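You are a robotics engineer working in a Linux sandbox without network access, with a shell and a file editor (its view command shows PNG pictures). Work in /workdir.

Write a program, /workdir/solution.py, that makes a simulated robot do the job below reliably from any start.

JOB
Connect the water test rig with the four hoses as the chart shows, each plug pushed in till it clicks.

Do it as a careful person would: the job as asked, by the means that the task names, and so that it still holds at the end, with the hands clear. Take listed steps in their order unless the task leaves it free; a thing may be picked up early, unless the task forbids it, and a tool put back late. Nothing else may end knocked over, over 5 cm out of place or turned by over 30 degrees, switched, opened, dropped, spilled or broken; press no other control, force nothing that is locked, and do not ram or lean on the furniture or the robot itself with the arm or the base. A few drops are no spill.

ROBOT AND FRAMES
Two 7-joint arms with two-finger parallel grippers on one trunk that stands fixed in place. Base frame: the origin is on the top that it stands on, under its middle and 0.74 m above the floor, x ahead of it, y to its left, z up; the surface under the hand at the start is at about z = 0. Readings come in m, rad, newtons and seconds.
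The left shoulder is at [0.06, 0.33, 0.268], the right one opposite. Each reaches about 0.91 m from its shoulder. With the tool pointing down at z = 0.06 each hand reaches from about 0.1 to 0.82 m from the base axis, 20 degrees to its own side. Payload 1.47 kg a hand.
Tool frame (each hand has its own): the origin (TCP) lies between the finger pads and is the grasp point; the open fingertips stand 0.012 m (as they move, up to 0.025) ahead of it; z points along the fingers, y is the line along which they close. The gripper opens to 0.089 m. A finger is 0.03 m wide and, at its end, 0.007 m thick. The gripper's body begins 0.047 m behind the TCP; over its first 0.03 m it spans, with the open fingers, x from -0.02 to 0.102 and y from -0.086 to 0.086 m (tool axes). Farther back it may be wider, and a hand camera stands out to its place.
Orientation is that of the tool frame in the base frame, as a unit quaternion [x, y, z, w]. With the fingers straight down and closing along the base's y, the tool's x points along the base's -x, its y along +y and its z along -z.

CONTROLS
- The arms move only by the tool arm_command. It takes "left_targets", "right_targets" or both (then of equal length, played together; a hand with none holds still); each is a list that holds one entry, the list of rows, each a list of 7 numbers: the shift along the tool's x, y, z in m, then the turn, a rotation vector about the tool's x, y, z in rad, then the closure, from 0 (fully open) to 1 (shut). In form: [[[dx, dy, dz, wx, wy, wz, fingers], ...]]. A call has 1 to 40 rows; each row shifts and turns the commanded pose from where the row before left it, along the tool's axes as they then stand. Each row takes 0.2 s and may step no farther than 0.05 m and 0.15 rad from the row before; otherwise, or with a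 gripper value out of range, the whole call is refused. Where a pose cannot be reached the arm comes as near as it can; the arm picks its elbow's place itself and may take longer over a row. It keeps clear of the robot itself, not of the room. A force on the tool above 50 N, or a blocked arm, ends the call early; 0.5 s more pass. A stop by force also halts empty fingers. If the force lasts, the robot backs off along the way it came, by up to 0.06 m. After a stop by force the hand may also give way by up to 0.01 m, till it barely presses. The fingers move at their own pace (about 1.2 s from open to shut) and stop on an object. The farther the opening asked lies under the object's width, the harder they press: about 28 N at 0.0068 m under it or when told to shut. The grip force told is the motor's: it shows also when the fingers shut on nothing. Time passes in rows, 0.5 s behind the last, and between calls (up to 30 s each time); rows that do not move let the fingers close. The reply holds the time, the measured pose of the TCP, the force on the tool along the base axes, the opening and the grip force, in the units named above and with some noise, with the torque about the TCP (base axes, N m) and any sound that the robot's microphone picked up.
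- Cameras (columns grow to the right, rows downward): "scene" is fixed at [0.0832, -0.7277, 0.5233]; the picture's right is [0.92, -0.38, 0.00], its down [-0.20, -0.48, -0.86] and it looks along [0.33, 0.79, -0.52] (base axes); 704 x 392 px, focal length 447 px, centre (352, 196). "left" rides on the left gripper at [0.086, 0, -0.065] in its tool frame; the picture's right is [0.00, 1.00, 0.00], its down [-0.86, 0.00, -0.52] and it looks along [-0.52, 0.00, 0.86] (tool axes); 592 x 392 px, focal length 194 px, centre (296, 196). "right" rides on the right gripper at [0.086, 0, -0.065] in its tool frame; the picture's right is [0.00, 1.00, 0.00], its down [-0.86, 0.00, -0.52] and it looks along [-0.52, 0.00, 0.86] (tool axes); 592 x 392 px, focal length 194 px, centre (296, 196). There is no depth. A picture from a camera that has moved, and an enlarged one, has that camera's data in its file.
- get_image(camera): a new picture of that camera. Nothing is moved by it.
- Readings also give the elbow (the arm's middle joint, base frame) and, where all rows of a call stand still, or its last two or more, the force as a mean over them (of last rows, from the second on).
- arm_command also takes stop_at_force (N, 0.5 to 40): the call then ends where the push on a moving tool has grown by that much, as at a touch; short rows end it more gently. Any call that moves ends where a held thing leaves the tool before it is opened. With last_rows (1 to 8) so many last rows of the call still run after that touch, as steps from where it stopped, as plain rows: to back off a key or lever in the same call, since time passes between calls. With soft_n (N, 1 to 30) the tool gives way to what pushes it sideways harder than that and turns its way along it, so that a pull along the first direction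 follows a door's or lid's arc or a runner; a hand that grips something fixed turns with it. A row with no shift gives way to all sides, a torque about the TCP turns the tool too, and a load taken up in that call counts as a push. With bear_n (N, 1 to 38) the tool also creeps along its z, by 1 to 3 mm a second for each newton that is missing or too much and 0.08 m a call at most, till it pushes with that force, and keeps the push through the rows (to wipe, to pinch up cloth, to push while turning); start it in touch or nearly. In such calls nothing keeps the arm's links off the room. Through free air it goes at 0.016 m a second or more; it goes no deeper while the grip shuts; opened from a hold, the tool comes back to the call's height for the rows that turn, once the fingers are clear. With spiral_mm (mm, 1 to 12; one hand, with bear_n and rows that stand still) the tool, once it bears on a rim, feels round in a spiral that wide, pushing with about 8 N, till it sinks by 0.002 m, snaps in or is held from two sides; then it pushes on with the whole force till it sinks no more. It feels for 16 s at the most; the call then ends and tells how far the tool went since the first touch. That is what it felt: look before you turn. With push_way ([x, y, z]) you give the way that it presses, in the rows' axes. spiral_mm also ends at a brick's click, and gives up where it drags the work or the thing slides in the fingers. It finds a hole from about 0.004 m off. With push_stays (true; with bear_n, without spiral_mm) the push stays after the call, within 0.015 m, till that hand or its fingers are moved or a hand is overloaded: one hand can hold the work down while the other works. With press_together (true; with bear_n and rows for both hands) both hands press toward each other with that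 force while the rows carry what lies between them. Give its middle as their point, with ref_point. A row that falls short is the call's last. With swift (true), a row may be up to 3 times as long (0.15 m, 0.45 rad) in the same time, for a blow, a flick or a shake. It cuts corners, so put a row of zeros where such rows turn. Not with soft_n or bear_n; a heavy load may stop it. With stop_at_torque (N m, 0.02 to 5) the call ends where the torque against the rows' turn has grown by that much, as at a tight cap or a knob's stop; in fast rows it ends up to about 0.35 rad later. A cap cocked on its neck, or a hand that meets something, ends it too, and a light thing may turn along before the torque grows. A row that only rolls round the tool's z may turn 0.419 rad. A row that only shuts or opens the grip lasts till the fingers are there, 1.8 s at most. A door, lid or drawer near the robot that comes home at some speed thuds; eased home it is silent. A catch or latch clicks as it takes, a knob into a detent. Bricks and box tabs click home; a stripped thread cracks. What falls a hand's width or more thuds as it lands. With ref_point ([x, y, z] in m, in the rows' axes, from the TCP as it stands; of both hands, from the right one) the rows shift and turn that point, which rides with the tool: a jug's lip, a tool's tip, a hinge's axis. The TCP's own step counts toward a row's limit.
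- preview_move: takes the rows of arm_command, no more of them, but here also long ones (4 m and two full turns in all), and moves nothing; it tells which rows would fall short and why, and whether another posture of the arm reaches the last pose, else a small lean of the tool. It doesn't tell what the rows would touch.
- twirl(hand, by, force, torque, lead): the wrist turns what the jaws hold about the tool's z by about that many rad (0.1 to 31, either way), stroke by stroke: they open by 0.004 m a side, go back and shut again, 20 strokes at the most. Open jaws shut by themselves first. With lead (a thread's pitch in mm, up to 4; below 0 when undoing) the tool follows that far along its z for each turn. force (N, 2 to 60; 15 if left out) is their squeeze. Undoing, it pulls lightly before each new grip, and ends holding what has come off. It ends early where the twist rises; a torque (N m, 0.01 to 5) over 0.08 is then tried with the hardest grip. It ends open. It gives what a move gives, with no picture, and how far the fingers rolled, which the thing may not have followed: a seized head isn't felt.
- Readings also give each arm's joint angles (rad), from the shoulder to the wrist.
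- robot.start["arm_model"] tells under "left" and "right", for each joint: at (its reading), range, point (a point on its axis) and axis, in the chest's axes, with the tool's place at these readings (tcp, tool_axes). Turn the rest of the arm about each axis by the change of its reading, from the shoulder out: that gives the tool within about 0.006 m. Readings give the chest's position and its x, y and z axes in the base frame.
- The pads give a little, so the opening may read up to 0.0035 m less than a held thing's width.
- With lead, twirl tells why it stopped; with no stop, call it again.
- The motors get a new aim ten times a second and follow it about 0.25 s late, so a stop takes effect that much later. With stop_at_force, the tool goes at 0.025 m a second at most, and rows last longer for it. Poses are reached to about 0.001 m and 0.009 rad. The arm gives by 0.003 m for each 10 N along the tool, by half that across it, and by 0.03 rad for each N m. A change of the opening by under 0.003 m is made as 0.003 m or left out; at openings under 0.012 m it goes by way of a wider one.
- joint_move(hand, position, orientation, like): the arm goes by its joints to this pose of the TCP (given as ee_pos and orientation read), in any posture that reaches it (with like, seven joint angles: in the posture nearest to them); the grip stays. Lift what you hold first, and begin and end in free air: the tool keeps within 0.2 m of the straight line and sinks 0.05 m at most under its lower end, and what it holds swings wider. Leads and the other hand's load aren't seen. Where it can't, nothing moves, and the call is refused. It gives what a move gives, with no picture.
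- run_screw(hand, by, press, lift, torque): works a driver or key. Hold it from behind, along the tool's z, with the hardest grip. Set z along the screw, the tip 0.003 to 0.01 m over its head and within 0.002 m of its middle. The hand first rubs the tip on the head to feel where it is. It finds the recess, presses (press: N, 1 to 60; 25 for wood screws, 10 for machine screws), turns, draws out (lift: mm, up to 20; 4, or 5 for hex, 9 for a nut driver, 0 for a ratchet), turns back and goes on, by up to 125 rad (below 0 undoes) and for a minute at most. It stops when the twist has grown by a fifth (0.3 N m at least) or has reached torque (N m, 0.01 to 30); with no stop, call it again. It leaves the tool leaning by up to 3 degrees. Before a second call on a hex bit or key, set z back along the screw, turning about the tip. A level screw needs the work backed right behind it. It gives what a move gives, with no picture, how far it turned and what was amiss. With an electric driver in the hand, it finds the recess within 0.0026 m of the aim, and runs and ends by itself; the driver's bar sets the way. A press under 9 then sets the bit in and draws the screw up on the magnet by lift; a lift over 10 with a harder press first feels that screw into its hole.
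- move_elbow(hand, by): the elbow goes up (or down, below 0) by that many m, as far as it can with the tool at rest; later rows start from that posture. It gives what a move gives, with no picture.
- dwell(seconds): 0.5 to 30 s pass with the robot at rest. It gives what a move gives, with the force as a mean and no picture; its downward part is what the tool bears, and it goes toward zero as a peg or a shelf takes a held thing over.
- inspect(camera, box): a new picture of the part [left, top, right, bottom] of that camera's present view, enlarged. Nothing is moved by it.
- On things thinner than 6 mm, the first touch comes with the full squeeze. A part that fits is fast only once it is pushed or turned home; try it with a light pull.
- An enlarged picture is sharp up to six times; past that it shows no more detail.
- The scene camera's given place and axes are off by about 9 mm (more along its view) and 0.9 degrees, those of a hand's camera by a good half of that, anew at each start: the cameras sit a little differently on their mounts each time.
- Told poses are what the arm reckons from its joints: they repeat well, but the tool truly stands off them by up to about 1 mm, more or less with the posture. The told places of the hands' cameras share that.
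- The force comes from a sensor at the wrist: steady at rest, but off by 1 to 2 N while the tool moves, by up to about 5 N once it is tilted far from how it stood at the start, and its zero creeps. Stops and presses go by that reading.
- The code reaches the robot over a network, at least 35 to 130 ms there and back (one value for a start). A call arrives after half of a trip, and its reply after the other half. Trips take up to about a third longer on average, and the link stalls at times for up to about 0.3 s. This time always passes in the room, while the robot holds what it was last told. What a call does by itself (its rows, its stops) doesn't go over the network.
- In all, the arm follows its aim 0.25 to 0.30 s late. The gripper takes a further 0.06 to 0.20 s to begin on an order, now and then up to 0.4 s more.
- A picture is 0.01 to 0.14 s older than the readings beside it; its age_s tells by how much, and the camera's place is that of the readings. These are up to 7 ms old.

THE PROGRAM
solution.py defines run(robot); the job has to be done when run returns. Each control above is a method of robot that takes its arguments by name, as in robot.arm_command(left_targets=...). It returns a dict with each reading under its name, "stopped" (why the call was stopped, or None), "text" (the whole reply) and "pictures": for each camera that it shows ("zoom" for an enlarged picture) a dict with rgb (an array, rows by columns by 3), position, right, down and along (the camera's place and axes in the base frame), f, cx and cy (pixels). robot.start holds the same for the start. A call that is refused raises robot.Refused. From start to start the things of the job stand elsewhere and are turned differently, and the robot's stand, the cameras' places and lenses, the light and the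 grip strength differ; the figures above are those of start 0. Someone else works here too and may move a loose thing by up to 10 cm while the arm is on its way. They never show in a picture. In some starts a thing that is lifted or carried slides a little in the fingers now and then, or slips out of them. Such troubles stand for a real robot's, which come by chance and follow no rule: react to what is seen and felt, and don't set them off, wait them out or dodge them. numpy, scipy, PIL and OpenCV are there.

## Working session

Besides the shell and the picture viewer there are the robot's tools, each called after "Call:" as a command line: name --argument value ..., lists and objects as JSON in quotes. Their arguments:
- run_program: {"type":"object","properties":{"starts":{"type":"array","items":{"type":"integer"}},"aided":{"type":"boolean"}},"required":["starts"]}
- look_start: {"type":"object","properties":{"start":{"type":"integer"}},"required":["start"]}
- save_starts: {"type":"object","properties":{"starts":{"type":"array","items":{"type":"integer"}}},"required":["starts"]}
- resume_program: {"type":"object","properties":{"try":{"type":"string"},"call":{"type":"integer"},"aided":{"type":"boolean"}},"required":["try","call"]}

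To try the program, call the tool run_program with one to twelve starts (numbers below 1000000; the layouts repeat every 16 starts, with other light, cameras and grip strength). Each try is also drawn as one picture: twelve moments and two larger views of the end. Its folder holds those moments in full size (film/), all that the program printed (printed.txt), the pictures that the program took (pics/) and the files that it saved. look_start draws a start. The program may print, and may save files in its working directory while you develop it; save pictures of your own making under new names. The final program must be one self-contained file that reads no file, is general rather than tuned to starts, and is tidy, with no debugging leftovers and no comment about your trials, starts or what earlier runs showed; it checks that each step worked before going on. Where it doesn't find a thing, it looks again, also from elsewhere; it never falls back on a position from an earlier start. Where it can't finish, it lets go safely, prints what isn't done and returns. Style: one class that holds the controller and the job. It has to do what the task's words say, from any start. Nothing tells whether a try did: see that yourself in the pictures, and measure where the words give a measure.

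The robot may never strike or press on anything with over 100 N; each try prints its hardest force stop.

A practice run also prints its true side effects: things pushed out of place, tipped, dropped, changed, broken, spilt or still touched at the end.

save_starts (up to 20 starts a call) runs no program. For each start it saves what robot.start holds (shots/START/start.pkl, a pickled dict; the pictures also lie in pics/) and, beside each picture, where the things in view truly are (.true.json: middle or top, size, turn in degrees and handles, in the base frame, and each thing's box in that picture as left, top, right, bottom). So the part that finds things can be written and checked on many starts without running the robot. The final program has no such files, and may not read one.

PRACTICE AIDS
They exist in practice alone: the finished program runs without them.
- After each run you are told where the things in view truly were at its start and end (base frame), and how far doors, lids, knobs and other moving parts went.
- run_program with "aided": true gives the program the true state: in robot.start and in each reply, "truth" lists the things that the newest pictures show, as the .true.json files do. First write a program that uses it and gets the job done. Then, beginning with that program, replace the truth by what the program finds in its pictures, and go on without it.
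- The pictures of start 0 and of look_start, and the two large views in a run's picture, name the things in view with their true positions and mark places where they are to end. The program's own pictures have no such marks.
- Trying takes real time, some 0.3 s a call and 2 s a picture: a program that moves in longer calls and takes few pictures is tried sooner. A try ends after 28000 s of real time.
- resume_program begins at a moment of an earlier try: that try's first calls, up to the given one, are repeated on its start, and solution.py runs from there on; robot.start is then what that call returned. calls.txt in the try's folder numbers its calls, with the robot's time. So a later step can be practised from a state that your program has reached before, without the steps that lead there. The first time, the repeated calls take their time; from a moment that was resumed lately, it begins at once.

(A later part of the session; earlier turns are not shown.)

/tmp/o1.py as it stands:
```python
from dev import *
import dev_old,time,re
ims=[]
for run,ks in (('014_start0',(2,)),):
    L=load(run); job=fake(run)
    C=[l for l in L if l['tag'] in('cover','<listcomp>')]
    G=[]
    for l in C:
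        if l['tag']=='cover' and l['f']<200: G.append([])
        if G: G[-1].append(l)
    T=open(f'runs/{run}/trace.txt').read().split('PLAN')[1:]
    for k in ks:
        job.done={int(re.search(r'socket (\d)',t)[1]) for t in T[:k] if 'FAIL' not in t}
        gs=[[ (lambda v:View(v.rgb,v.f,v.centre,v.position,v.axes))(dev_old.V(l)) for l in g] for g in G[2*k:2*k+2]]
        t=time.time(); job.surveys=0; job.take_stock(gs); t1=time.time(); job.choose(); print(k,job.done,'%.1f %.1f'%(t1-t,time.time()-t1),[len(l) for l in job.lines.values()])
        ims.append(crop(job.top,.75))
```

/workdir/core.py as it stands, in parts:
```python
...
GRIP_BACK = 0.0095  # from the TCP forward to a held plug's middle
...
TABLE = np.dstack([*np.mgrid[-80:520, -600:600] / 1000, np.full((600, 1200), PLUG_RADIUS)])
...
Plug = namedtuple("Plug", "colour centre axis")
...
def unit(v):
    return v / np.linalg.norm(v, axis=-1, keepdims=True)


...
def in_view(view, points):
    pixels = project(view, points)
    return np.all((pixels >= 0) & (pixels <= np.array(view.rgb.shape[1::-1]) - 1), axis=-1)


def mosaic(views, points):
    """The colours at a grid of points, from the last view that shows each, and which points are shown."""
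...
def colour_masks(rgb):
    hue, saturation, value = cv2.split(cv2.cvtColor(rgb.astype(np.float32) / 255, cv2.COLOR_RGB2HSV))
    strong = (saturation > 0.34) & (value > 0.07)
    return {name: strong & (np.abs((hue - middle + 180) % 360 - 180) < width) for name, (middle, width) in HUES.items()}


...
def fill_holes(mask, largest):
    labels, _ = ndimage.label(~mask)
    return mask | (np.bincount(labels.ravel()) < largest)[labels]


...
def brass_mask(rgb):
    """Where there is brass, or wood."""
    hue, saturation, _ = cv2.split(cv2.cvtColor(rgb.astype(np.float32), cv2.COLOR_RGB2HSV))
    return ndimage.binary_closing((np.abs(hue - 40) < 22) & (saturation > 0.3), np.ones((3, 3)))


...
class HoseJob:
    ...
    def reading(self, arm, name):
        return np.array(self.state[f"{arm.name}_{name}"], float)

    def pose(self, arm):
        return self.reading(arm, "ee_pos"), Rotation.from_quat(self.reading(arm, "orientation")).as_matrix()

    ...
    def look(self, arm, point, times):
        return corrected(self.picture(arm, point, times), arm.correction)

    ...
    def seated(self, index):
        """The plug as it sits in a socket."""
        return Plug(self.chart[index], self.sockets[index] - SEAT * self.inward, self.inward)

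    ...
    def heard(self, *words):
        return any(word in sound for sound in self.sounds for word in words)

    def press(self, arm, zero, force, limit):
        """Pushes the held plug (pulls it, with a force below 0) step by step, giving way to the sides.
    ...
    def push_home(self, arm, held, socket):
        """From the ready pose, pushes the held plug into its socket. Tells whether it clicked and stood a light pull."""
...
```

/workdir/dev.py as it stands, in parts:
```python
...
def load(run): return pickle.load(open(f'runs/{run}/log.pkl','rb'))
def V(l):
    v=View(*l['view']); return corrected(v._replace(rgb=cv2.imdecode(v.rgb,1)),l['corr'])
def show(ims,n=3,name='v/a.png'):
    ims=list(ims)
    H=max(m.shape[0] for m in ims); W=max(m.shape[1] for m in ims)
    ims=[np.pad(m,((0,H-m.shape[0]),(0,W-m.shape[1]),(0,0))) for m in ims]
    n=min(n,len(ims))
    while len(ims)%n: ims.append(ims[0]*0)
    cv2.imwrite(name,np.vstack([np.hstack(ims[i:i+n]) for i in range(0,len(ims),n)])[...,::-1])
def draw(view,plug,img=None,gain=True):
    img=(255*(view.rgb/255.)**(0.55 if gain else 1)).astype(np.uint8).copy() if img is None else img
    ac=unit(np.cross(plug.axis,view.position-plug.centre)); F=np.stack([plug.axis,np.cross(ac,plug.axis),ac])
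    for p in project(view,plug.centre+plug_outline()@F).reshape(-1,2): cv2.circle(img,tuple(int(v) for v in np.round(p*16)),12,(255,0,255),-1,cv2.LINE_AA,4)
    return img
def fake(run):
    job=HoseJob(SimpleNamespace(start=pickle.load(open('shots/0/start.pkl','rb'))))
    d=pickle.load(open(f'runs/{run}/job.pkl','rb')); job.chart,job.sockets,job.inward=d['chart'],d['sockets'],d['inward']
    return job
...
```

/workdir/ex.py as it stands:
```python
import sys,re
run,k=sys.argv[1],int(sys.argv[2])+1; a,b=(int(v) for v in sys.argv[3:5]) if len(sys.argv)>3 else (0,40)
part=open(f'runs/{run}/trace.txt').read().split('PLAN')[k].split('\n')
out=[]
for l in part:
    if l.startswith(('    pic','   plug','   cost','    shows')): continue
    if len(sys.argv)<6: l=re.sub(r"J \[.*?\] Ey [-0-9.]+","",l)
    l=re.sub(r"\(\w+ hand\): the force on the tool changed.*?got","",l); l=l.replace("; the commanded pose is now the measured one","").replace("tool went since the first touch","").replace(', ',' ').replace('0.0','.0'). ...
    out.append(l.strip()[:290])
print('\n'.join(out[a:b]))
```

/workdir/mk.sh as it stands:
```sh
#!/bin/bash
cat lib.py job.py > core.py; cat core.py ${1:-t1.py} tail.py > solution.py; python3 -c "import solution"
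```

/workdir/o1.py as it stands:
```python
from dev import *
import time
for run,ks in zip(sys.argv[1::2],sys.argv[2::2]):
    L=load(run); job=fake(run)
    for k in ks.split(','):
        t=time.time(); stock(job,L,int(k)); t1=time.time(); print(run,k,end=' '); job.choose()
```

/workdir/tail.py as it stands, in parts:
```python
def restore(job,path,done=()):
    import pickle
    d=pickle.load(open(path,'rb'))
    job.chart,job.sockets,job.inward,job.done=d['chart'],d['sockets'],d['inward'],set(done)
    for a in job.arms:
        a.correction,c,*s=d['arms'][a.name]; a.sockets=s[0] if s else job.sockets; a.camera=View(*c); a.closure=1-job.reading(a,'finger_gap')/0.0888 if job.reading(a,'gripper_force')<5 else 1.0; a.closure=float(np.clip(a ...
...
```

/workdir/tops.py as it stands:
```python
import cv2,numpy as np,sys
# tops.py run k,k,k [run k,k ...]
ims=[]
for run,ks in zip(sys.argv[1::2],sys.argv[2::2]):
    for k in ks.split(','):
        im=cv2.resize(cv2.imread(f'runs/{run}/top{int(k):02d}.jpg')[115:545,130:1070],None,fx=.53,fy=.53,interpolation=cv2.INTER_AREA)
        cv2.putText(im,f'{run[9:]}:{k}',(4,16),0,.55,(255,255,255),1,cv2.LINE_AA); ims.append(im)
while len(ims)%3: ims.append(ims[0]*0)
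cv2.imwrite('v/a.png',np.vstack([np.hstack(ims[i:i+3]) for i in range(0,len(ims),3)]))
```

Call:
run_program --starts '[49,36,37,38,39,40]'

```text
start 49: the program ran to its end; ended at 583 s after 418 calls; force stops 0; side effects: none; picture: runs/026_start49/film.png
truly, at the start (base frame, m): blue hose middle [0.272, -0.067, 0.004]; blue hose plug middle [0.295, 0.157, 0.008], turned 177.0 degrees; blue hose plug middle [0.249, -0.29, 0.008], turned 10.0 degrees; green hose middle [0.162, -0.013, 0.004]; green hose plug middle [0.126, 0.208, 0.008], turned -169.0 degrees; green hose plug middle [0.198, -0.235, 0.008], turned -172.0 degrees; yellow hose middle [0.342, -0.024, 0.004]; yellow hose plug middle [0.35, 0.2, 0.008], turned 180.0 degrees; yellow hose plug middle [0.333, -0.249, 0.008], turned 2.0 degrees; red hose middle [0.242, 0.012, 0.004]; red hose plug middle [0.239, 0.236, 0.008], turned -22.0 degrees; red hose plug middle [0.243, -0.213, 0.008], turned 86.0 degrees; hose chart middle [0.62, 0.036, 0.133], turned -91.0 degrees; blue button middle [0.243, -0.37, 0.019], turned -90.0 degrees; display module middle [0.307, -0.397, 0.015], turned -90.0 degrees; red button middle [0.243, -0.415, 0.019], turned -90.0 degrees
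truly, at the end (base frame, m): blue hose middle [0.263, 0.15, 0.021]; blue hose plug middle [0.365, 0.272, 0.038], turned -123.0 degrees; blue hose plug middle [0.365, 0.028, 0.038], turned -92.0 degrees; green hose middle [0.258, 0.079, 0.022]; green hose plug middle [0.365, 0.188, 0.038], turned 92.0 degrees; green hose plug middle [0.365, -0.032, 0.038], turned -92.0 degrees; yellow hose middle [0.273, -0.045, 0.021]; yellow hose plug middle [0.365, 0.101, 0.038], turned -86.0 degrees; yellow hose plug middle [0.365, -0.188, 0.038], turned 92.0 degrees; red hose middle [0.252, -0.183, 0.02]; red hose plug middle [0.365, -0.108, 0.038], turned 94.0 degrees; red hose plug middle [0.365, -0.258, 0.038], turned -137.0 degrees; blue button middle [0.243, -0.37, 0.019], turned -90.0 degrees; display module middle [0.307, -0.397, 0.015], turned -90.0 degrees; red button middle [0.243, -0.415, 0.019], turned -90.0 degrees; panel key rack middle [0.271, -0.415, 0.004], turned -90.0 degrees

start 36: the program ran to its end; ended at 923 s after 614 calls; force stops 0; side effects: none; picture: runs/026_start36/film.png
truly, at the start (base frame, m): blue hose middle [0.294, -0.054, 0.005]; blue hose plug middle [0.295, 0.169, 0.008], turned 10.0 degrees; blue hose plug middle [0.323, -0.276, 0.008], turned 5.0 degrees; green hose middle [0.209, -0.037, 0.004]; green hose plug middle [0.189, -0.261, 0.008], turned 158.0 degrees; yellow hose middle [0.322, -0.087, 0.004]; yellow hose plug middle [0.356, 0.135, 0.008], turned 178.0 degrees; yellow hose plug middle [0.277, -0.307, 0.008], turned 79.0 degrees; red hose middle [0.24, -0.016, 0.006]; red hose plug middle [0.27, 0.206, 0.007], turned -2.0 degrees; red hose plug middle [0.18, -0.232, 0.008], turned -36.0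 degrees; hose chart middle [0.599, 0.098, 0.133], turned -87.0 degrees; display module middle [0.307, -0.397, 0.015], turned -90.0 degrees; blue button middle [0.243, -0.37, 0.019], turned -90.0 degrees; panel key rack middle [0.271, -0.415, 0.004], turned -90.0 degrees; red button middle [0.243, -0.415, 0.019], turned -90.0 degrees
truly, at the end (base frame, m): blue hose middle [0.262, 0.151, 0.022]; blue hose plug middle [0.365, 0.272, 0.037], turned 83.0 degrees; blue hose plug middle [0.365, 0.029, 0.038], turned 74.0 degrees; green hose middle [0.257, 0.08, 0.021]; green hose plug middle [0.365, 0.188, 0.038], turned -122.0 degrees; green hose plug middle [0.365, -0.031, 0.038], turned -98.0 degrees; yellow hose middle [0.272, -0.043, 0.021]; yellow hose plug middle [0.365, 0.102, 0.038], turned -93.0 degrees; yellow hose plug middle [0.365, -0.187, 0.038], turned -114.0 degrees; red hose middle [0.251, -0.183, 0.02]; red hose plug middle [0.365, -0.108, 0.038], turned 91.0 degrees; red hose plug middle [0.365, -0.258, 0.038], turned -91.0 degrees; hose chart middle [0.599, 0.098, 0.133], turned -87.0 degrees; blue button middle [0.235, -0.409, 0.019], turned -83.0 degrees; display module middle [0.302, -0.427, 0.015], turned -82.0 degrees; red button middle [0.241, -0.454, 0.019], turned -82.0 degrees

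start 37: the program ran to its end; ended at 682 s after 476 calls; force stops 0; side effects: none; picture: runs/026_start37/film.png
truly, at the start (base frame, m): blue hose middle [0.302, -0.079, 0.004]; blue hose plug middle [0.286, 0.145, 0.008], turned -172.0 degrees; blue hose plug middle [0.32, -0.303, 0.008], turned 12.0 degrees; green hose middle [0.157, -0.014, 0.004]; green hose plug middle [0.189, 0.208, 0.008], turned 173.0 degrees; green hose plug middle [0.123, -0.237, 0.008], turned 170.0 degrees; yellow hose middle [0.296, 0.009, 0.007]; yellow hose plug middle [0.33, 0.23, 0.007], turned -3.0 degrees; yellow hose plug middle [0.239, -0.208, 0.007], turned -18.0 degrees; red hose middle [0.211, -0.031, 0.004]; red hose plug middle [0.24, 0.191, 0.008], turned -13.0 degrees; red hose plug middle [0.18, -0.254, 0.008], turned -3.0 degrees; hose chart middle [0.607, -0.021, 0.133], turned -91.0 degrees; blue button middle [0.243, -0.37, 0.019], turned -90.0 degrees; display module middle [0.307, -0.397, 0.015], turned -90.0 degrees; red button middle [0.243, -0.415, 0.019], turned -90.0 degrees
truly, at the end (base frame, m): blue hose middle [0.262, 0.149, 0.021]; blue hose plug middle [0.365, 0.272, 0.038], turned 107.0 degrees; blue hose plug middle [0.365, 0.028, 0.038], turned -90.0 degrees; green hose middle [0.258, 0.079, 0.023]; green hose plug middle [0.365, 0.188, 0.038], turned 95.0 degrees; green hose plug middle [0.365, -0.032, 0.038], turned -91.0 degrees; yellow hose middle [0.273, -0.046, 0.022]; yellow hose plug middle [0.365, 0.101, 0.038], turned 93.0 degrees; yellow hose plug middle [0.365, -0.188, 0.038], turned 91.0 degrees; red hose middle [0.252, -0.183, 0.02]; red hose plug middle [0.365, -0.108, 0.038], turned 92.0 degrees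; red hose plug middle [0.365, -0.258, 0.038], turned 110.0 degrees; blue button middle [0.243, -0.37, 0.019], turned -90.0 degrees; display module middle [0.307, -0.397, 0.015], turned -90.0 degrees; red button middle [0.243, -0.415, 0.019], turned -90.0 degrees; panel key rack middle [0.271, -0.415, 0.004], turned -90.0 degrees

start 38: the program ran to its end; ended at 786 s after 486 calls; force stops 0; side effects: none; picture: runs/026_start38/film.png
truly, at the start (base frame, m): blue hose middle [0.273, -0.079, 0.004]; blue hose plug middle [0.289, 0.145, 0.008], turned 178.0 degrees; blue hose plug middle [0.257, -0.303, 0.008], turned 1.0 degrees; green hose middle [0.176, 0.079, 0.004]; green hose plug middle [0.195, -0.145, 0.008], turned -176.0 degrees; yellow hose middle [0.315, 0.011, 0.004]; yellow hose plug middle [0.321, 0.235, 0.008], turned -180.0 degrees; yellow hose plug middle [0.309, -0.214, 0.008], turned 4.0 degrees; red hose middle [0.274, 0.16, 0.004]; red hose plug middle [0.317, 0.38, 0.008], turned -39.0 degrees; red hose plug middle [0.232, -0.061, 0.008], turned -6.0 degrees; hose chart middle [0.605, 0.051, 0.133], turned -84.0 degrees
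truly, at the end (base frame, m): blue hose middle [0.263, 0.15, 0.019]; blue hose plug middle [0.365, 0.272, 0.038], turned -113.0 degrees; blue hose plug middle [0.365, 0.028, 0.038], turned -93.0 degrees; green hose middle [0.258, 0.078, 0.022]; green hose plug middle [0.365, 0.188, 0.038], turned -97.0 degrees; green hose plug middle [0.365, -0.032, 0.038], turned -91.0 degrees; yellow hose middle [0.272, -0.045, 0.023]; yellow hose plug middle [0.365, 0.102, 0.038], turned 93.0 degrees; yellow hose plug middle [0.365, -0.188, 0.038], turned 137.0 degrees; red hose middle [0.252, -0.183, 0.02]; red hose plug middle [0.365, -0.108, 0.038], turned 117.0 degrees; red hose plug middle [0.365, -0.258, 0.038], turned 97.0 degrees; blue button middle [0.242, -0.376, 0.019], turned -89.0 degrees; display module middle [0.306, -0.401, 0.015], turned -88.0 degrees; hose chart middle [0.605, 0.051, 0.133], turned -84.0 degrees; red button middle [0.243, -0.421, 0.019], turned -89.0 degrees

start 39: the program ran to its end; ended at 1272 s after 798 calls; force stops 0; side effects: none; picture: runs/026_start39/film.png
truly, at the start (base frame, m): blue hose middle [0.282, 0.02, 0.004]; blue hose plug middle [0.277, 0.244, 0.008], turned -176.0 degrees; blue hose plug middle [0.288, -0.205, 0.008], turned 6.0 degrees; green hose middle [0.199, -0.037, 0.004]; green hose plug middle [0.176, 0.186, 0.008], turned -173.0 degrees; green hose plug middle [0.221, -0.261, 0.008], turned -176.0 degrees; yellow hose middle [0.324, 0.067, 0.006]; yellow hose plug middle [0.34, 0.29, 0.008], turned -5.0 degrees; yellow hose plug middle [0.302, -0.157, 0.008], turned -30.0 degrees; red hose middle [0.327, -0.037, 0.006]; red hose plug middle [0.358, 0.182, 0.008], turned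 91.0 degrees; red hose plug middle [0.341, -0.259, 0.008], turned 170.0 degrees; hose chart middle [0.607, 0.087, 0.133], turned -97.0 degrees; blue button middle [0.243, -0.37, 0.019], turned -90.0 degrees; display module middle [0.307, -0.397, 0.015], turned -90.0 degrees; red button middle [0.243, -0.415, 0.019], turned -90.0 degrees
truly, at the end (base frame, m): blue hose middle [0.269, 0.128, 0.022]; blue hose plug middle [0.363, 0.271, 0.038], turned 147.0 degrees; blue hose plug middle [0.364, 0.028, 0.038], turned 99.0 degrees; green hose middle [0.258, 0.077, 0.021]; green hose plug middle [0.365, 0.188, 0.038], turned 128.0 degrees; green hose plug middle [0.365, -0.032, 0.038], turned -91.0 degrees; yellow hose middle [0.27, -0.044, 0.021]; yellow hose plug middle [0.364, 0.101, 0.038], turned -90.0 degrees; yellow hose plug middle [0.365, -0.187, 0.038], turned 91.0 degrees; red hose middle [0.251, -0.171, 0.023]; red hose plug middle [0.365, -0.108, 0.038], turned 89.0 degrees; red hose plug middle [0.363, -0.258, 0.038], turned -89.0 degrees; blue button middle [0.243, -0.37, 0.019], turned -90.0 degrees; hose chart middle [0.607, 0.087, 0.133], turned -97.0 degrees; display module middle [0.307, -0.397, 0.015], turned -90.0 degrees; red button middle [0.243, -0.415, 0.019], turned -90.0 degrees

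start 40: the program ran to its end; ended at 801 s after 507 calls; force stops 0; side effects: none; picture: runs/026_start40/film.png
truly, at the start (base frame, m): blue hose middle [0.215, 0.009, 0.004]; blue hose plug middle [0.221, 0.233, 0.008], turned -176.0 degrees; blue hose plug middle [0.21, -0.216, 0.008], turned 4.0 degrees; green hose middle [0.157, -0.012, 0.005]; green hose plug middle [0.266, 0.18, 0.013], turned 152.0 degrees; green hose plug middle [0.097, -0.226, 0.007], turned 172.0 degrees; yellow hose middle [0.273, 0.165, 0.004]; yellow hose plug middle [0.261, 0.389, 0.008], turned -175.0 degrees; yellow hose plug middle [0.285, -0.06, 0.008], turned 13.0 degrees; red hose middle [0.156, 0.171, 0.004]; red hose plug middle [0.208, 0.389, 0.008], turned -25.0 degrees; red hose plug middle [0.103, -0.047, 0.008], turned -9.0 degrees; hose chart middle [0.539, 0.081, 0.133], turned -90.0 degrees
truly, at the end (base frame, m): blue hose middle [0.211, 0.248, 0.027]; blue hose plug middle [0.315, 0.371, 0.038], turned 125.0 degrees; blue hose plug middle [0.314, 0.128, 0.038], turned -89.0 degrees; green hose middle [0.215, 0.174, 0.021]; green hose plug middle [0.315, 0.288, 0.038], turned 93.0 degrees; green hose plug middle [0.314, 0.067, 0.038], turned -92.0 degrees; yellow hose middle [0.232, 0.068, 0.019]; yellow hose plug middle [0.315, 0.201, 0.037], turned 158.0 degrees; yellow hose plug middle [0.315, -0.087, 0.038], turned 94.0 degrees; red hose middle [0.221, -0.046, 0.054]; red hose plug middle [0.314, -0.007, 0.038], turned 94.0 degrees; red hose plug middle [0.315, -0.157, 0.038], turned -90.0 degrees; display module middle [0.255, -0.312, 0.015], turned -86.0 degrees; blue button middle [0.19, -0.289, 0.019], turned -86.0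 degrees; hose chart middle [0.539, 0.081, 0.133], turned -90.0 degrees; red button middle [0.193, -0.334, 0.019], turned -86.0 degrees
```

```bash
cd /workdir && python3 tr.py runs/026*
```

```text
== 026_start36 right sights 27 miss 0.05  left sights 26 miss 0.06 [
0 yellow [290 -229 84] [283 -299 84] S2 Rf c10.2 @92
1 yellow [345 66 79] S2 lean-0.22 L c7.6 @114 h[-11.8 -0.1 23.1]t-2.0 f8.3 p14.7
2 yellow [279 -279 -85] S6 comb-35 R c1.3 @154 h[-0.5 0.3 24. ]t-7.4 f5.6 p5.7 NOCLICK h[-1.3 0.3 24.6]t-8.3 f5.8 p5.9 NOCLICK h[-0.4 0.3 24. ]t-6.6 f5.9 p6. NOCLICK FAIL the plug did not go in
3 yellow [275 -265 -78] S6 comb-20 Rf c1.5 @264 h[-9.5 0.1 13.3]t-3.0 f6.5 p12.
4 blue [302 186 68] S0 L c13.4 @305 h[-10.8 0.2 18.9]t-2.3 f7.7 p13.2
5 blue [227 -88 -83] S3 comb-50 R c3.1 @346 h[-6.2 -0. 19.6]t-0.5 f8.2 p13.6
6 green [179 188 98] S1 Lf c14.4 @389 h[-10.8 0.2 17.9]t-2.8 f8.1 p14.1
7 green [195 -170 -91] S4 R c0.3 @430 down0,0,3 h[-10.5 -0. 21.7]t-0.5 f7.0 p12.8
8 red [152 -202 -104] S7 Rf c13.0 @470 h[-10.4 0. 17.2]t0.5 f5.8 p11.5
9 red [214 -45 93] [183 -64 101] S5 L c3.4 @510
10 red [230 79 64] S5 comb50 lean-0.07 R c3.7 @530 down-1,-3,3 FAIL the fingers do not hold what they should
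11 red [209 -20 81] [175 -80 90] S5 L c4.3 @551
12 red [108 45 98] S5 lean0.22 L c2.2 @571 h[-11.1 0. 22.6]t-1.2 f7.3 p13.3 All eight plugs are in as the chart shows.
== 026_start37 right sights 28 miss 0.07  left sights 27 miss 0.06 [
0 yellow [239 -208 -108] S6 R c7.5 @92 h[-12.5 0.1 19. ]t-2.3 f8.4 p14.4
1 yellow [321 167 67] S2 lean-0.07 L c0.4 @134 h[-10.5 -0.3 19.8]t-1.3 f2.2 NOTE spiral [ 8.4 -0.4  2. ] p10.5 NOCLICK h[-9.8 -0.3 19.7]t-0.9 f8.7 p13.
2 blue [285 144 92] S0 L c11.0 @207 h[-11.6 -0.1 19.4]t-1.3 f5.6 p13.7
3 blue [229 51 -88] [202 107 -97] S3 R c12.3 @248 down-0,-0,4
4 blue [196 -42 -77] S3 lean-0.07 R c1.9 @268 down0,0,3 h[-11.9 0. 22.3]t2.9 f7.2 p13.2
5 red [186 -234 -89] S7 Rf c10.7 @309 h[-11.3 0.1 17.8]t-0.3 f7.1 p12.2
6 red [187 91 83] S5 L c1.3 @351 down0,-0,5 h[-8.6 -0.3 25.3]t-3.0 f8.7 p14.8
7 green [184 206 83] S1 Lf c11.5 @394 h[-11.7 0. 18.7]t-3.1 f8.5 p14.3
8 green [112 -130 -103] S4 R c0.0 @436 h[-11.2 0.1 19.4]t0.0 f7.5 p13.2 All eight plugs are in as the chart shows.
== 026_start38 right sights 27 miss 0.03  left sights 27 miss 0.06 [
0 yellow [308 -211 -94] S6 R c6.0 @92 h[-14.6 0.2 19.7]t-3.4 f9.6 p15.5
1 yellow [317 171 70] S2 L c0.4 @131 down0,0,10 FAIL the fingers do not hold what they should
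2 yellow [319 170 69] S2 lean-0.07 R c1.0 @151 h[-10.4 -0.1 19.3]t-0.3 f6.3 p12.3
3 blue [284 144 88] S0 L c13.8 @196 down0,-1,5 h[-10.8 -0.3 23.5]t-0.0 f6.2 p11.7
4 blue [268 -98 -81] S3 R c0.6 @236 down0,1,3 h[-13.5 0.1 23.8]t-1.1 f8.7 p14.6
5 red [226 -61 -98] S7 comb-50 lean0.07 R c17.8 @278 h[-12.7 0.2 21.4]t-2.8 f9.4 p15.1
6 red [221 54 87] [218 14 87] S5 L c4.5 @321
7 red [229 59 72] S5 lean-0.07 Rf c0.9 @341 h[-10.9 0.3 21.3]t-2.3 f8.5 p14.4
8 green [167 224 104] [198 98 104] S1 Lf c14.8 @382
9 green [188 177 94] S1 L c11.0 @404 h[-10.5 -0.1 18.7]t-2.8 f7.5 p13.2
10 green [140 -140 -97] S4 R c0.0 @446 h[-13.2 0.3 19.9]t-1.0 f8.5 p14.3 All eight plugs are in as the chart shows.
== 026_start39 right sights 27 miss 0.08  left sights 27 miss 0.11 [
0 yellow [302 -155 -99] S6 comb20 R c7.3 @92 h[-10.5 -0. 18.3]t1.9 f6.3 p12.2
1 yellow [306 182 77] S2 comb-20 L c1.1 @133 h[-0.4 -0.5 22.4]t-3.7 f5.1 p7.6 NOCLICK h[-0.9 -0.6 23. ]t-3.8 f5.8 p8.1 NOCLICK h[ 1.2 -0.7 21. ]t-2.4 f4.0 p6.6 NOCLICK FAIL the plug did not go in
2 yellow [304 171 68] S2 R c0.7 @244 h[-11.8 -0.1 19.5]t-1.5 f6.5 p14.7
3 blue [275 230 87] S0 L c12.1 @290 h[-11.3 -0.3 18.4]t-1.3 f7.9 p13.5
4 blue [237 -106 -91] S3 comb-50 R c2.3 @330 h[-3.6 0.1 23. ]t-3.4 f4.8 p5.5 NOCLICK h[-4.6 0. 23.9]t-4.3 f6.0 p6.6 NOCLICK h[-3.7 0.1 23.3]t-3.7 f5.3 p5.8 NOCLICK FAIL the plug did not go in
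5 blue [235 -93 -85] S3 lean0.22 Rf c2.6 @451 down-0,-1,3 h[-11.5 -0.2 26.1]t-1.0 f8.2 p14.2
6 green [160 184 102] S1 Lf c14.4 @493 h[-9.7 -0.3 17.4]t-0.5 f8.0 p13.6
7 green [179 -153 -89] S4 R c0.0 @534 h[-10.6 0.1 19.6]t-0.5 f7.2 p12.9
8 red [282 -260 -73] S7 R c12.8 @574 h[-10.3 0.1 17.7]t-0.4 f5.8 p11.7
9 red [234 117 97] S5 lean0.22 L c10.1 @615 FAIL stopped in row 16 (left hand): the force on the tool changed by as mu
10 red [236 115 92] S5 lean0.07 Rf c10.7 @638 down1,0,4 FAIL stopped in row 14 (right hand): the force on the tool changed by as m
11 red [238 109 92] S5 Lf c10.7 @663 down0,-0,5 FAIL stopped in row 15 (left hand): the force on the tool changed by as mu
12 red [246 -58 84] [191 -91 101] S5 L c11.6 @688 NOTE caught [ 2.4  0.5 -2.3]
13 red [212 -81 81] [176 -201 98] S5 Rf c8.3 @711 NOTE caught [ 2.4 -2.3 -0.7]
14 red [201 -21 67] [136 -68 84] S5 L c4.7 @736
15 red [176 4 70] S5 L c0.4 @756 h[-9.8 -0.5 18.3]t-1.5 f7.6 p13.4 All eight plugs are in as the chart shows.
== 026_start40 right sights 25 miss 0.10  left sights 26 miss 0.08 [
0 yellow [284 -59 -86] S6 lean0.07 R c6.0 @89 h[-11.1 -0.1 20.4]t-0.2 f7.1 p13.4
1 yellow [284 268 67] S2 lean-0.07 Lf c0.4 @129 h[-10.5 -0.3 20.2]t-0.5 f7.2 p13.1
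2 blue [220 232 88] S0 Lf c12.5 @172 h[-10.2 -0.1 18.9]t-1.1 f6.9 p12.9
3 blue [179 145 -93] [146 162 -102] S3 R c6.2 @214
4 blue [172 20 -77] S3 comb50 R c4.0 @234 down1,0,3 FAIL the fingers do not hold what they should
5 blue [175 136 -102] [183 175 -102] S3 Lf c17.1 @255 down0,0,4 FAIL the fingers do not hold what they should
6 red [102 -46 -106] S7 comb50 lean-0.22 R c17.1 @276 h[-11.9 -0.2 20.9]t-2.2 f6.8 p12.2
7 red [115 181 90] S5 Lf c0.2 @316 h[-10.1 -0.1 18.2]t-1.0 f6.6 p12.6
8 blue [178 165 -84] [148 182 -93] S3 Lf c7.0 @356
9 blue [153 21 -84] S3 Lf c0.5 @378 h[-11.8 -0.2 20.3]t-1.0 f7.9 p13.6
10 green [249 169 69] S1 lean0.07 L c22.2 @419 down0,-1,3 h[-11.1 -0.1 23.4]t-0.9 f7.6 p13.4
11 green [120 -83 -110] S4 comb-50 R c2.4 @459 h[-10.4 -0.2 18.3]t-5.7 f6.3 p11.5 NOTE caught [2.4 2.6 0.2] All eight plugs are in as the chart shows.
== 026_start49 right sights 27 miss 0.06  left sights 30 miss 0.15 [
0 yellow [332 -250 -92] S6 lean0.07 R c8.7 @93 h[-13. 0.1 19.5]t-2.7 f8.2 p14.1
1 yellow [340 154 55] S2 lean-0.22 L c1.1 @132 h[-11.6 0.4 23.5]t-0.7 f7.9 p12.8
2 red [244 -212 -91] S7 R c10.6 @170 down1,0,5 h[-11.3 -0.1 23.2]t-0.6 f6.2 p12.1
3 red [185 87 87] S5 L c0.0 @211 h[-10.6 0.2 18.7]t-1.3 f6.8 p12.8
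4 blue [296 161 82] S0 L c8.3 @254 h[-11.6 0.4 19.2]t-0.7 f7.0 p12.6
5 blue [202 -76 -84] S3 R c0.0 @295 h[-11.7 0. 18.8]t-0.1 f7.0 p12.5
6 green [128 206 97] S1 lean0.22 Lf c12.7 @335 h[-11.2 0.5 22.5]t-1.0 f6.9 p12.7
7 green [156 -150 -95] S4 R c0.0 @377 h[-10.9 0. 19.3]t-0.5 f6.8 p12.6 All eight plugs are in as the chart shows.
```

```bash
cd /workdir && grep -h -o "heard[^']*" runs/026*/trace.txt | sort | uniq -c; grep -e 'cost' runs/026_start39/trace.txt | head -9 | cut -c1-110; python3 ex.py 026_start38 1 6 12; python3 ex.py 026_start37 1 16 44 | sed -E 's/move.*err \[[^]]*\]//; s/gap .*//' | tr '\n' ';';  python3 tops.py 026_start39 0,9,16 026_start38 5,9,11 026_start40 6,7,12
```

```text
     48 heard: snap
   cost red 5 31.1 [array([inf, inf, inf, inf, inf, inf, inf])]
   cost red 7 10.4 [array([1.1, 1.5, 4.3, 1.8, 4.6, 2.1, 2.3])]
   cost yellow 2 14.8 [array([1.1, 1.5, 1.5, 1.8, 1.8, 2.1, 2.1])]
   cost yellow 6 5.9 [array([1.5, 1.5, 2.2, 2.1, 4.7, 3.4, 9.1])]
   cost green 1 14.3 [array([0. , 0.4, 5.6, 0.7, 5.9, 1. , 2.1])]
   cost green 4 25.1 [array([0. , 0.4, 3.2, 0.7, 3.8, 1. , 1.4])]
   cost blue 0 11.8 [array([0. , 0.4, 4.5, 0.7, 4.8, 1. , 2. ])]
   cost blue 3 23.6 [array([0.1, 1.7, 2.1, 3. , 2.2, 2.9, 1.3])]
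PLAN yellow [302 -155 -99] socket 6 comb20  R cost 7.3 call 92
137 147.2 l move 3 [] err [-.8 -.5 -.1] [.3128 .1611 .0699] F [.0 .0 -.1] gap .0212
138 149.9 l move 11 [6] err [ .3 . 11.9] [.3139 .1616 .0379] F [.1 .1 -.2] gap .0212 ["stopped in row 10 "]
139 151.4 l move 6 [6] err [ .5 .4 10.5] [.3141 .162 .0365] F [.1 .1 -.2] gap .0212 ["stopped in row 4 "]
down [ .5 .4 10.5]
140 152.9 l move 1 [] err [-.1 -.9 2. ] [.314 .1611 .0385] F [.1 -1.3 3.6] gap .0
yellow hose: the fingers do not hold what they should; looking again
149 147.8 l  [.3406 .1018 .0574] F [.1 -.3 -.1] ;150 148.8 l  [.3431 .1021 .0573] F [.3 -.3 -.2] ;151 149.8 l  [.344 .1014 .0573] F [-3.0 -1.4 1.1] ;152 150.8 l  [.3442 .1014 .0574] F [-7.2 -.3 3.8] ;first 2.2;153 154.8 l  [.3504 .1019 .059] F [-.7 -.6 .0] ;NOTE spiral [ 8.4 -.4 2. ];154 155.8 l  [.3504 .1019 .059] F [-5.7 -.3 2.2] ;155 156.8 l  [.3505 .102 .0592] F [-9.1 -1.4 1.6] ;156 157.8 l  [.3507 .1021 .0593] F [-15.4 -1.0 4.5] ;157 158.8 l  [.3509 .102 .0595] F [-17.1 -1.0 1.8] ;158 159.8 l  [.3511 .1024 .0591] F [-21.6 -1.1 3.7] ;159 160.8 l  [.3514 .1025 .0593] F [-25.0 -1.7 3.5] ;160 161.8 l  [.3516 .1026 .0594] F [-28.7 -2.7 2.9] ;161 162.6 l  [.3518 .1025 .0596] F [-29.7 -2.5 1.4] ;162 163.4 l  [.3525 .1023 .0595] F [-30.5 -1.9 .0] ;pushed [10.5 -. 2.5] False;163 164.4 l  [.3526 .1024 .0594] F [-25.5 -2.5 -2.3] ;164 165.4 l  [.3526 .1024 .0593] F [-20.7 -2.3 -4.4] ;165 166.4 l  [.3525 .1023 .0591] F [-18.3 -.6 -1.3] ;166 167.3 l  [.3524 .1023 .059] F [-11.6 -1.2 -4.4] ;167 168.3 l  [.3523 .1024 .059] F [-7.9 -.6 -4.1] ;168 169.3 l  [.3522 .1024 .0588] F [-4.3 .4 -3.7] ;169 170.3 l  [.352 .1023 .0587] F [-1.7 1.8 -3.2] ;170 171.3 l  [.3519 .1022 .0586] F [.4 2.1 -3.1] ;171 172.1 l  [.3509 .102 .0585] F [2.2 3.0 -1.0] ;172 172.9 l  [.3495 .1019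 .0585] F [2.7 1.5 -1.5] ;173 173.7 l  [.3461 .1021 .0585] F [-.6 1.5 .2] ;
```

View /workdir/v/a.png

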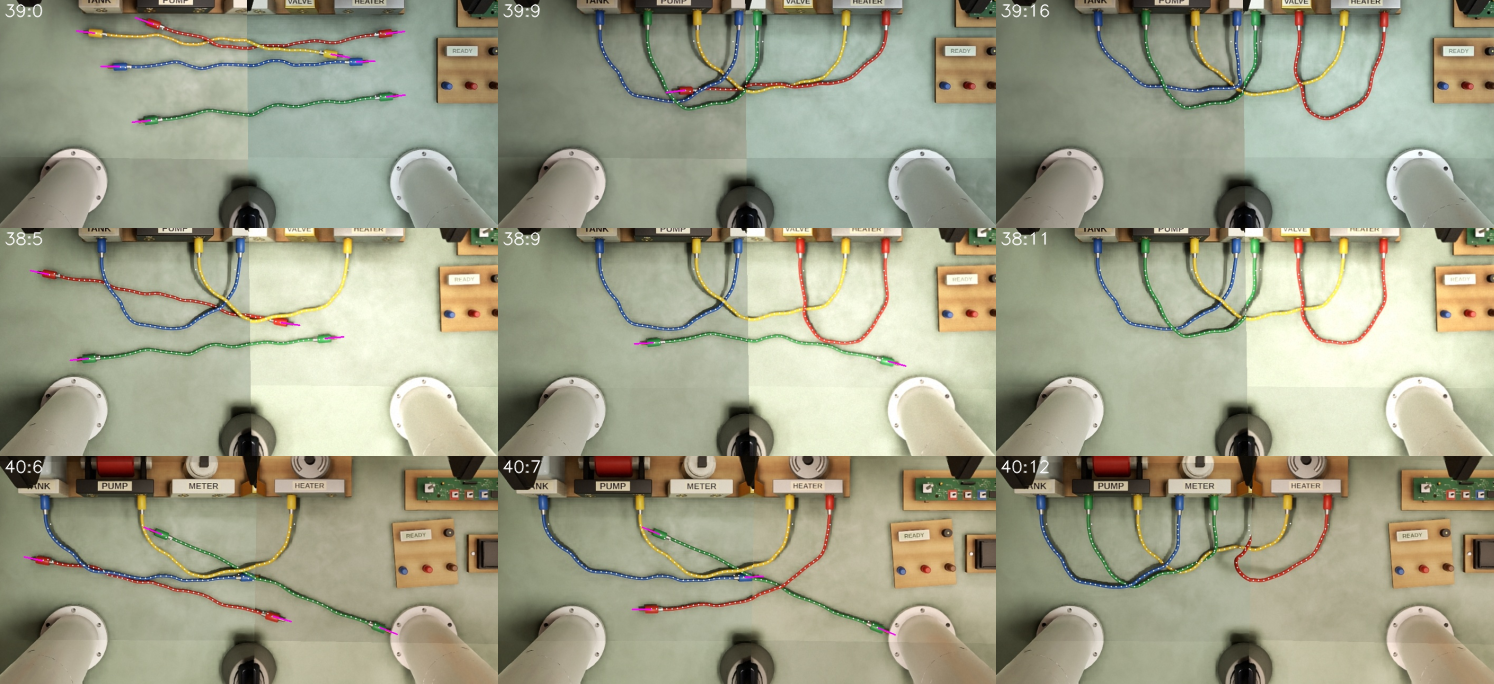

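```bash
cd /workdir && cat > bd.py <<'EOF'
import cv2,numpy as np,glob,sys
from core import *
for run in sys.argv[1:]:
    out=[]
    for f in sorted(glob.glob(f'runs/{run.replace("runs/","")}/top*.jpg')):
        rgb=cv2.imread(f)[::-1,::-1,::-1].copy()
        m=colour_masks(rgb)['blue']&(TABLE[...,1]<-0.24)&ndimage.minimum_filter(fill_holes(brass_mask(rgb),2500),15)
        p=tuple(np.round(TABLE[m].mean(0)[:2]*1000).astype(int)) if m.any() else (0,0)
        if not out or np.abs(np.subtract(p,out[-1][1])).max()>2: out.append((int(f[-6:-4]),tuple(map(int,p))))
    print(run,out)
EOF
python3 bd.py runs/026* runs/020*
cat > t5.py <<'EOF'
def test(job,robot):
    restore(job,f'/workdir/runs/020_start32/job.pkl')
    arm=job.arms[1]; zero=job.reading(arm,'contact_force')
    print('RESULT',job.push_home(arm,Plug('yellow',.0183*Z-GRIP_BACK*X,-X),6))
    def truth(tag):
        job.look(arm,job.sockets[6],4)
        p,a=job.pose(arm)
        for t in job.log[-1]['truth']:
            if t['name']=='yellow hose plug' and np.linalg.norm(t['centre']-p)<0.05: print('TRUTH',tag,t['centre'],p[0],job.reading(arm,'contact_force'),job.sounds)
    truth(0)
    for f in (15,-3,-5,-7,-9,3,10,20,-9,-11,-13,-15,-18,-21,-25):
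        job.press(arm,zero,f,0.008); truth(f)
        if job.heard('pop'): break
EOF
./mk.sh t5.py
```

```text
runs/026_start36 [(0, (242, -373)), (1, (235, -412))]
runs/026_start37 [(0, (242, -373))]
runs/026_start38 [(0, (243, -373)), (4, (241, -379))]
runs/026_start39 [(0, (242, -374))]
runs/026_start40 [(0, (191, -272)), (3, (187, -291))]
runs/026_start49 [(0, (241, -374))]
runs/020_start32 [(0, (241, -371))]
runs/020_start33 [(0, (240, -374))]
runs/020_start34 [(0, (243, -374))]
runs/020_start35 [(0, (243, -422))]
```

Call:
resume_program --try "020_start32" --call 103 --aided true

```text
start 32: the program ran to its end; ended at 114 s after 40 calls; force stops 0; side effects: hr yellow hose b is still touched; picture: runs/027_start32/film.png
truly, at the start (base frame, m): blue hose middle [0.28, 0.11, 0.004]; blue hose plug middle [0.279, 0.334, 0.008], turned -175.0 degrees; blue hose plug middle [0.255, -0.113, 0.008], turned -9.0 degrees; green hose middle [0.174, -0.066, 0.004]; green hose plug middle [0.174, 0.158, 0.008], turned -179.0 degrees; green hose plug middle [0.173, -0.291, 0.008], turned 179.0 degrees; yellow hose middle [0.31, -0.027, 0.004]; yellow hose plug middle [0.323, 0.197, 0.008], turned 180.0 degrees; yellow hose plug middle [0.295, -0.251, 0.008], turned 10.0 degrees; red hose middle [0.239, -0.05, 0.004]; red hose plug middle [0.241, 0.175, 0.008], turned -8.0 degrees; red hose plug middle [0.238, -0.275, 0.008], turned 13.0 degrees; hose chart middle [0.6, -0.044, 0.133], turned -85.0 degrees; display module middle [0.307, -0.397, 0.015], turned -90.0 degrees; blue button middle [0.243, -0.37, 0.019], turned -90.0 degrees; panel key rack middle [0.271, -0.415, 0.004], turned -90.0 degrees
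truly, at the end (base frame, m): blue hose middle [0.279, 0.11, 0.004]; blue hose plug middle [0.28, 0.334, 0.008], turned -166.0 degrees; blue hose plug middle [0.255, -0.113, 0.008], turned 0.0 degrees; green hose middle [0.174, -0.066, 0.004]; green hose plug middle [0.174, 0.158, 0.008], turned -179.0 degrees; green hose plug middle [0.173, -0.291, 0.008], turned 179.0 degrees; yellow hose middle [0.27, -0.04, 0.014]; yellow hose plug middle [0.314, 0.171, 0.008], turned 157.0 degrees; yellow hose plug middle [0.352, -0.189, 0.036], turned -84.0 degrees; red hose middle [0.239, -0.05, 0.004]; red hose plug middle [0.241, 0.175, 0.008], turned -160.0 degrees; red hose plug middle [0.238, -0.275, 0.008], turned 137.0 degrees; blue button middle [0.243, -0.37, 0.019], turned -90.0 degrees; display module middle [0.307, -0.397, 0.015], turned -90.0 degrees; panel key rack middle [0.271, -0.415, 0.004], turned -90.0 degrees; red button middle [0.243, -0.415, 0.019], turned -90.0 degrees
```

```bash
cd /workdir && grep TRUTH runs/027_start32/trace.txt
```

```text
TRUTH 0 [0.365, -0.188, 0.038] 0.3531 [ 4.5 -2.3 -1.4] ['heard: snap']
TRUTH 15 [0.365, -0.188, 0.038] 0.3536 [-16.7   1.1   4.1] ['heard: snap']
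TRUTH -3 [0.365, -0.188, 0.038] 0.3532 [ 6.3 -1.3 -4.2] ['heard: snap']
TRUTH -5 [0.365, -0.188, 0.038] 0.3532 [ 6.3 -1.3 -4.2] ['heard: snap']
TRUTH -7 [0.365, -0.188, 0.038] 0.3531 [ 8.  -0.6 -3.1] ['heard: snap']
TRUTH -9 [0.352, -0.189, 0.036] 0.3404 [ 0.2  0.1 -0.4] ['heard: snap', 'heard: pop']
```

```bash
cd /workdir && cat > s1.py <<'EOF'
from dev import *
run=sys.argv[1]; L=load(run); job=fake(run)
for k in eval(sys.argv[2]):
    S=[l for l in L if l['tag']=='survey' and l['survey']==k]; out=[]
    for i in range(8):
        if i not in S[0]['done']: out.append('  .  '); continue
        p=job.seated(i); vs=[V(l) for l in S if l['hand']==('left' if p.centre[1]>0 else 'right')]
        v=[v for v in vs if in_view(v,p.centre+.012*X)][-1]
        # rear edge of the coloured barrel along the axis
        xs=np.arange(-22,-6,.1)/1000
        pts=p.centre+xs[:,None,None]*X+np.linspace(-.002,.002,7)[None,:,None]*Y+.004*unit(v.position-p.centre)
        rgb,_=mosaic([v],pts); sat=cv2.cvtColor(rgb.astype(np.float32),cv2.COLOR_RGB2HSV)[...,1].mean(1)
        s=np.clip((sat-sat[15:35].mean())/(sat[-30:].mean()-sat[15:35].mean()),0,1)
        out.append('%5.1f'%(-6-0.1*s[25:].sum()))
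    print(k,*out)
EOF
python3 s1.py 026_start39 'range(1,17)'
```

```text
1   .     .     .     .     .     .   -13.3   .  
2   .     .     .     .     .     .   -13.7   .  
3   .     .   -13.0   .     .     .   -13.5   .  
4 -12.5   .   -13.0   .     .     .   -13.9   .  
5 -12.5   .   -13.4   .     .     .   -13.9   .  
6 -12.4   .   -12.9 -12.4   .     .   -14.2   .  
7 -12.7 -12.0 -13.2 -12.7   .     .   -13.9   .  
8 -12.3 -11.7 -12.7 -12.4 -13.3   .   -14.1   .  
9 -12.6 -12.2 -13.4 -12.6 -13.0   .   -13.7 -13.1
10 -13.6 -12.2 -13.4 -13.3 -13.3   .   -14.4 -13.6
11 -14.2 -12.1 -13.3 -13.5 -13.2   .   -14.3 -13.5
12 -14.6 -12.4 -13.5 -13.4 -13.3   .   -14.5 -13.7
13 -14.6 -12.4 -14.7 -13.4 -13.3   .   -14.4 -13.4
14 -14.5 -12.3 -14.6 -13.5 -13.4   .   -14.3 -16.2
15 -14.6 -12.3 -14.6 -13.5 -12.9   .   -13.9 -15.7
16 -14.5 -12.4 -14.7 -13.5 -13.1 -13.1 -14.2 -16.1
```

```bash
cd /workdir && python3 o1.py 026_start39 3 026_start36 0,4 026_start38 3 026_start40 2 | grep -v -e ' plug ' -e ' [23][0-9]\.[0-9] \['| sed 's/array//; s/, / /g' | cut -c1-100; python3 ex.py 026_start39 13 8 14 | cut -c1-130; python3 tops.py 026_start39 3,12,13 026_start36 0,2,4 026_start40 2,3,5
```

```text
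   cost red 7 12.5 [([1.1 1.5 inf 1.8 inf 2.3 inf])]
   cost green 1 14.3 [([0.  0.4 5.1 0.7 5.9 1.  2.5])]
   cost blue 0 12.1 [([0.  0.4 5.  0.7 5.5 1.1 2.2])]
PLAN blue [275 230 87] socket 0   L cost 12.1 call 0
   cost red 7 13.4 [([2.2 3.1 5.9 2.7 6.  2.5 3. ])]
   cost yellow 2 5.7 [([inf inf inf inf inf inf inf])]
   cost yellow 6 14.7 [([0.  0.4 0.4 0.7 1.8 1.  inf])]
   cost green 1 14.9 [([0.  0.4 4.8 0.7 5.  1.  2.1])]
   cost blue 0 11.4 [([0.  0.4 3.7 0.8 4.3 1.1 2.5])]
PLAN yellow [290 -229 84] [283 -299 84] socket 2   Rf cost 10.2 call 0
   cost red 7 14.0 [([2.  3.4 6.6 3.3 6.5 3.6 4. ])]
   cost green 1 15.0 [([0.  0.4 5.2 0.7 5.3 1.  2.1])]
   cost blue 0 13.2 [([0.1 0.5 3.8 1.2 4.5 2.1 2.1])]
PLAN blue [302 186 68] socket 0   L cost 13.4 call 0
   cost red 7 12.5 []
   cost green 1 15.9 [([0.  0.4 5.  0.7 5.2 1.  2.2])]
   cost green 4 18.9 [([0.  0.4 2.8 0.7 2.9 1.  1.5])]
   cost blue 0 12.1 [([ 1.7  2.2  6.9  3.1  7.  10.5  4.9])]
PLAN blue [284 144 88] socket 0   L cost 13.8 call 0
   cost red 7 14.1 [([3.5 4.4 6.6 3.1 6.6 2.4 3.2])]
   cost green 1 14.0 []
   cost blue 0 12.5 [([0.  0.6 5.  2.2 5.1 5.3 2.4])]
PLAN blue [220 232 88] socket 0   Lf cost 12.5 call 0
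719 1115.2 r move 1 [6] err [-.2 .2 .9] [.2104 -.0903 .0269] F [-.4 -.5 .5] gap .0209
down [-.2 .2 .9]
720 1116.7 r move 1 [] err [ . . -.1] [.2104 -.0903 .0268] F [-.3 -.5 .5] gap .0053
721 1123.5 r move 29 [8] err [-.3 1. -.5] [.177 -.2098 .0275] F [-.7 -.7 .4] gap .0053
722 1124.7 r move 1 [] err [-.1 .1 . ] [.1769 -.2097 .0275] F [-.4 -.4 .6] gap .0252
723 1132.7 r move 23 [5] err [ -1.6 -29.4 -8.6] [.1884 -.1394 .1114] F [2.4 -2.3 -.7] gap .0257 ["stopped in row 20 "]
```

View /workdir/v/a.png

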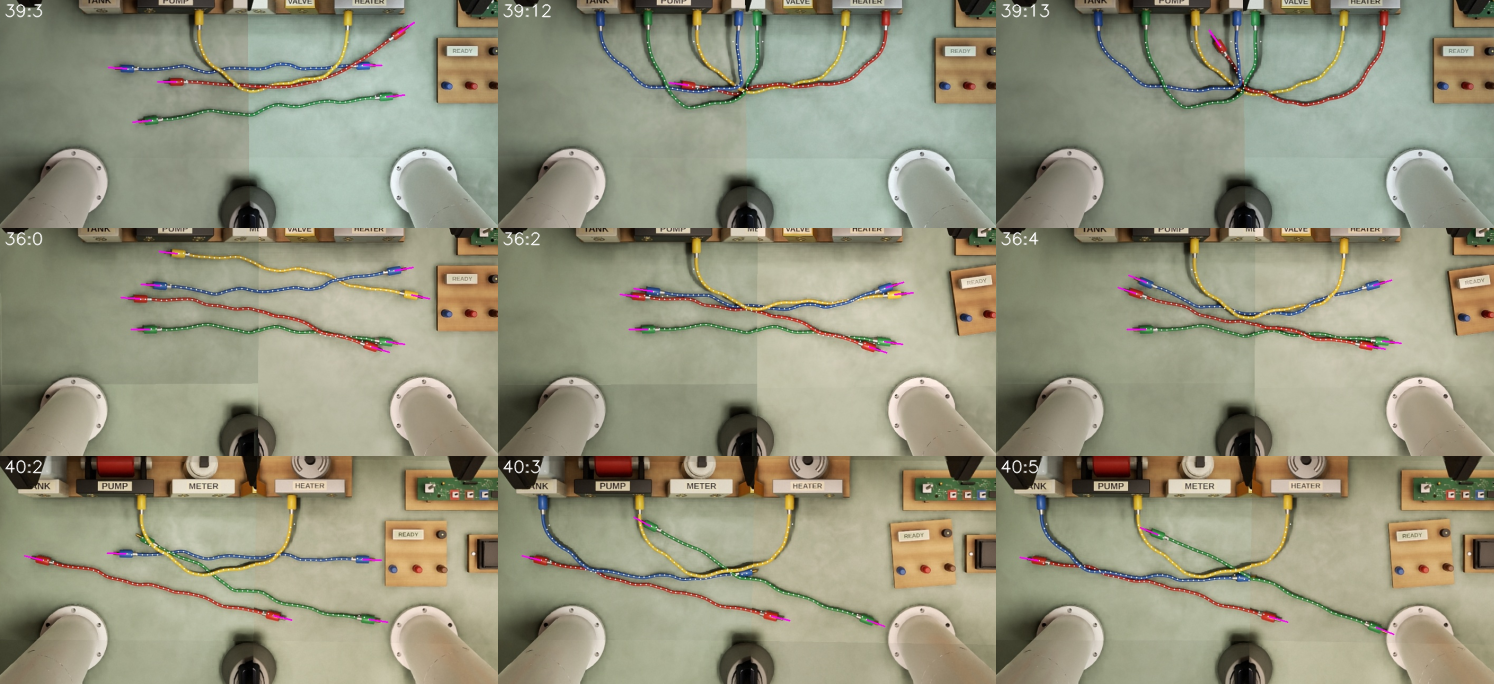

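```bash
cd /workdir && python3 ex.py 026_start38 1 0 7 | cut -c1-120; python3 ex.py 026_start38 2 5 10 | cut -c1-120; grep -h 'table fit' runs/026*/trace.txt runs/020*/trace.txt | sed 's/[][]/ /g' | awk '{print $3,$4,$5,$7,$9,$11,$13}' > v/t.txt; python3 - <<'EOF'
from dev import *
T=np.loadtxt('v/t.txt'); print(len(T)); print(np.percentile(T,[0,5,50,95,100],axis=0).round(2))
L=load('026_start38')
ls=[l for l in L if l['tag']=='locate'][1:3]
L=load('026_start37'); ls+=[l for l in L if l['tag']=='sight'][1:2]
show([cv2.resize(draw(V(l),Plug(*l['fit'])),(480,318)) for l in ls])
EOF
```

```text
yellow [317 171 70] socket 2 L cost .4 call 131
132 139.3 r swing [.3 -.3803 .36] F [.4 .3 -.3] gap .0889
133 141.3 l move 1 [] err [ . .1 -.1] [.3256 .1901 .3601] F [.2 .3 .2] gap .0212
134 143.4 l swing [.1904 .1105 .1202] F [-.1 -.2 -.2] gap .0212
135 145.5 l move 7 [] err [ .3 -.4 .2] [.3138 .162 .0902] F [-.1 .0 -.2] gap .0212
table fit [-.1 -.7 1.2] yaw 1.1 tilt -1.9 score .73 share 1.00
137 147.2 l move 3 [] err [-.8 -.5 -.1] [.3128 .1611 .0699] F [.0 .0 -.1] gap .0212
156 186.8 r move 15 [] err [-.1 .1 -.2] [.3098 .1636 .0898] F [.4 .3 -.3] gap .0209
table fit [-1.1 -1.4 1.3] yaw .0 tilt -2.1 score .74 share 1.00
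158 188.2 r move 2 [] err [-1.1 . .9] [.309 .1616 .0709] F [.3 .2 -.2] gap .0209
159 191.3 r move 12 [6] err [ 1. -.3 -.5] [.3139 .1602 .0265] F [.3 -.3 .6] gap .0209
160 192.3 r move 1 [6] err [-.4 .2 .2] [.3125 .1607 .0272] F [.5 .2 -.4] gap .0205
92
[[-2.5  -1.6  -0.8  -3.7  -4.8   0.61  0.66]
 [-1.6  -0.9   0.05 -1.78 -4.14  0.74  0.98]
 [-0.1   0.2   1.4   0.6  -1.95  0.89  1.  ]
 [ 1.5   1.7   3.49  1.65  1.96  1.04  1.  ]
 [ 1.9   2.6  12.7   2.4   3.8   1.09  1.  ]]
```

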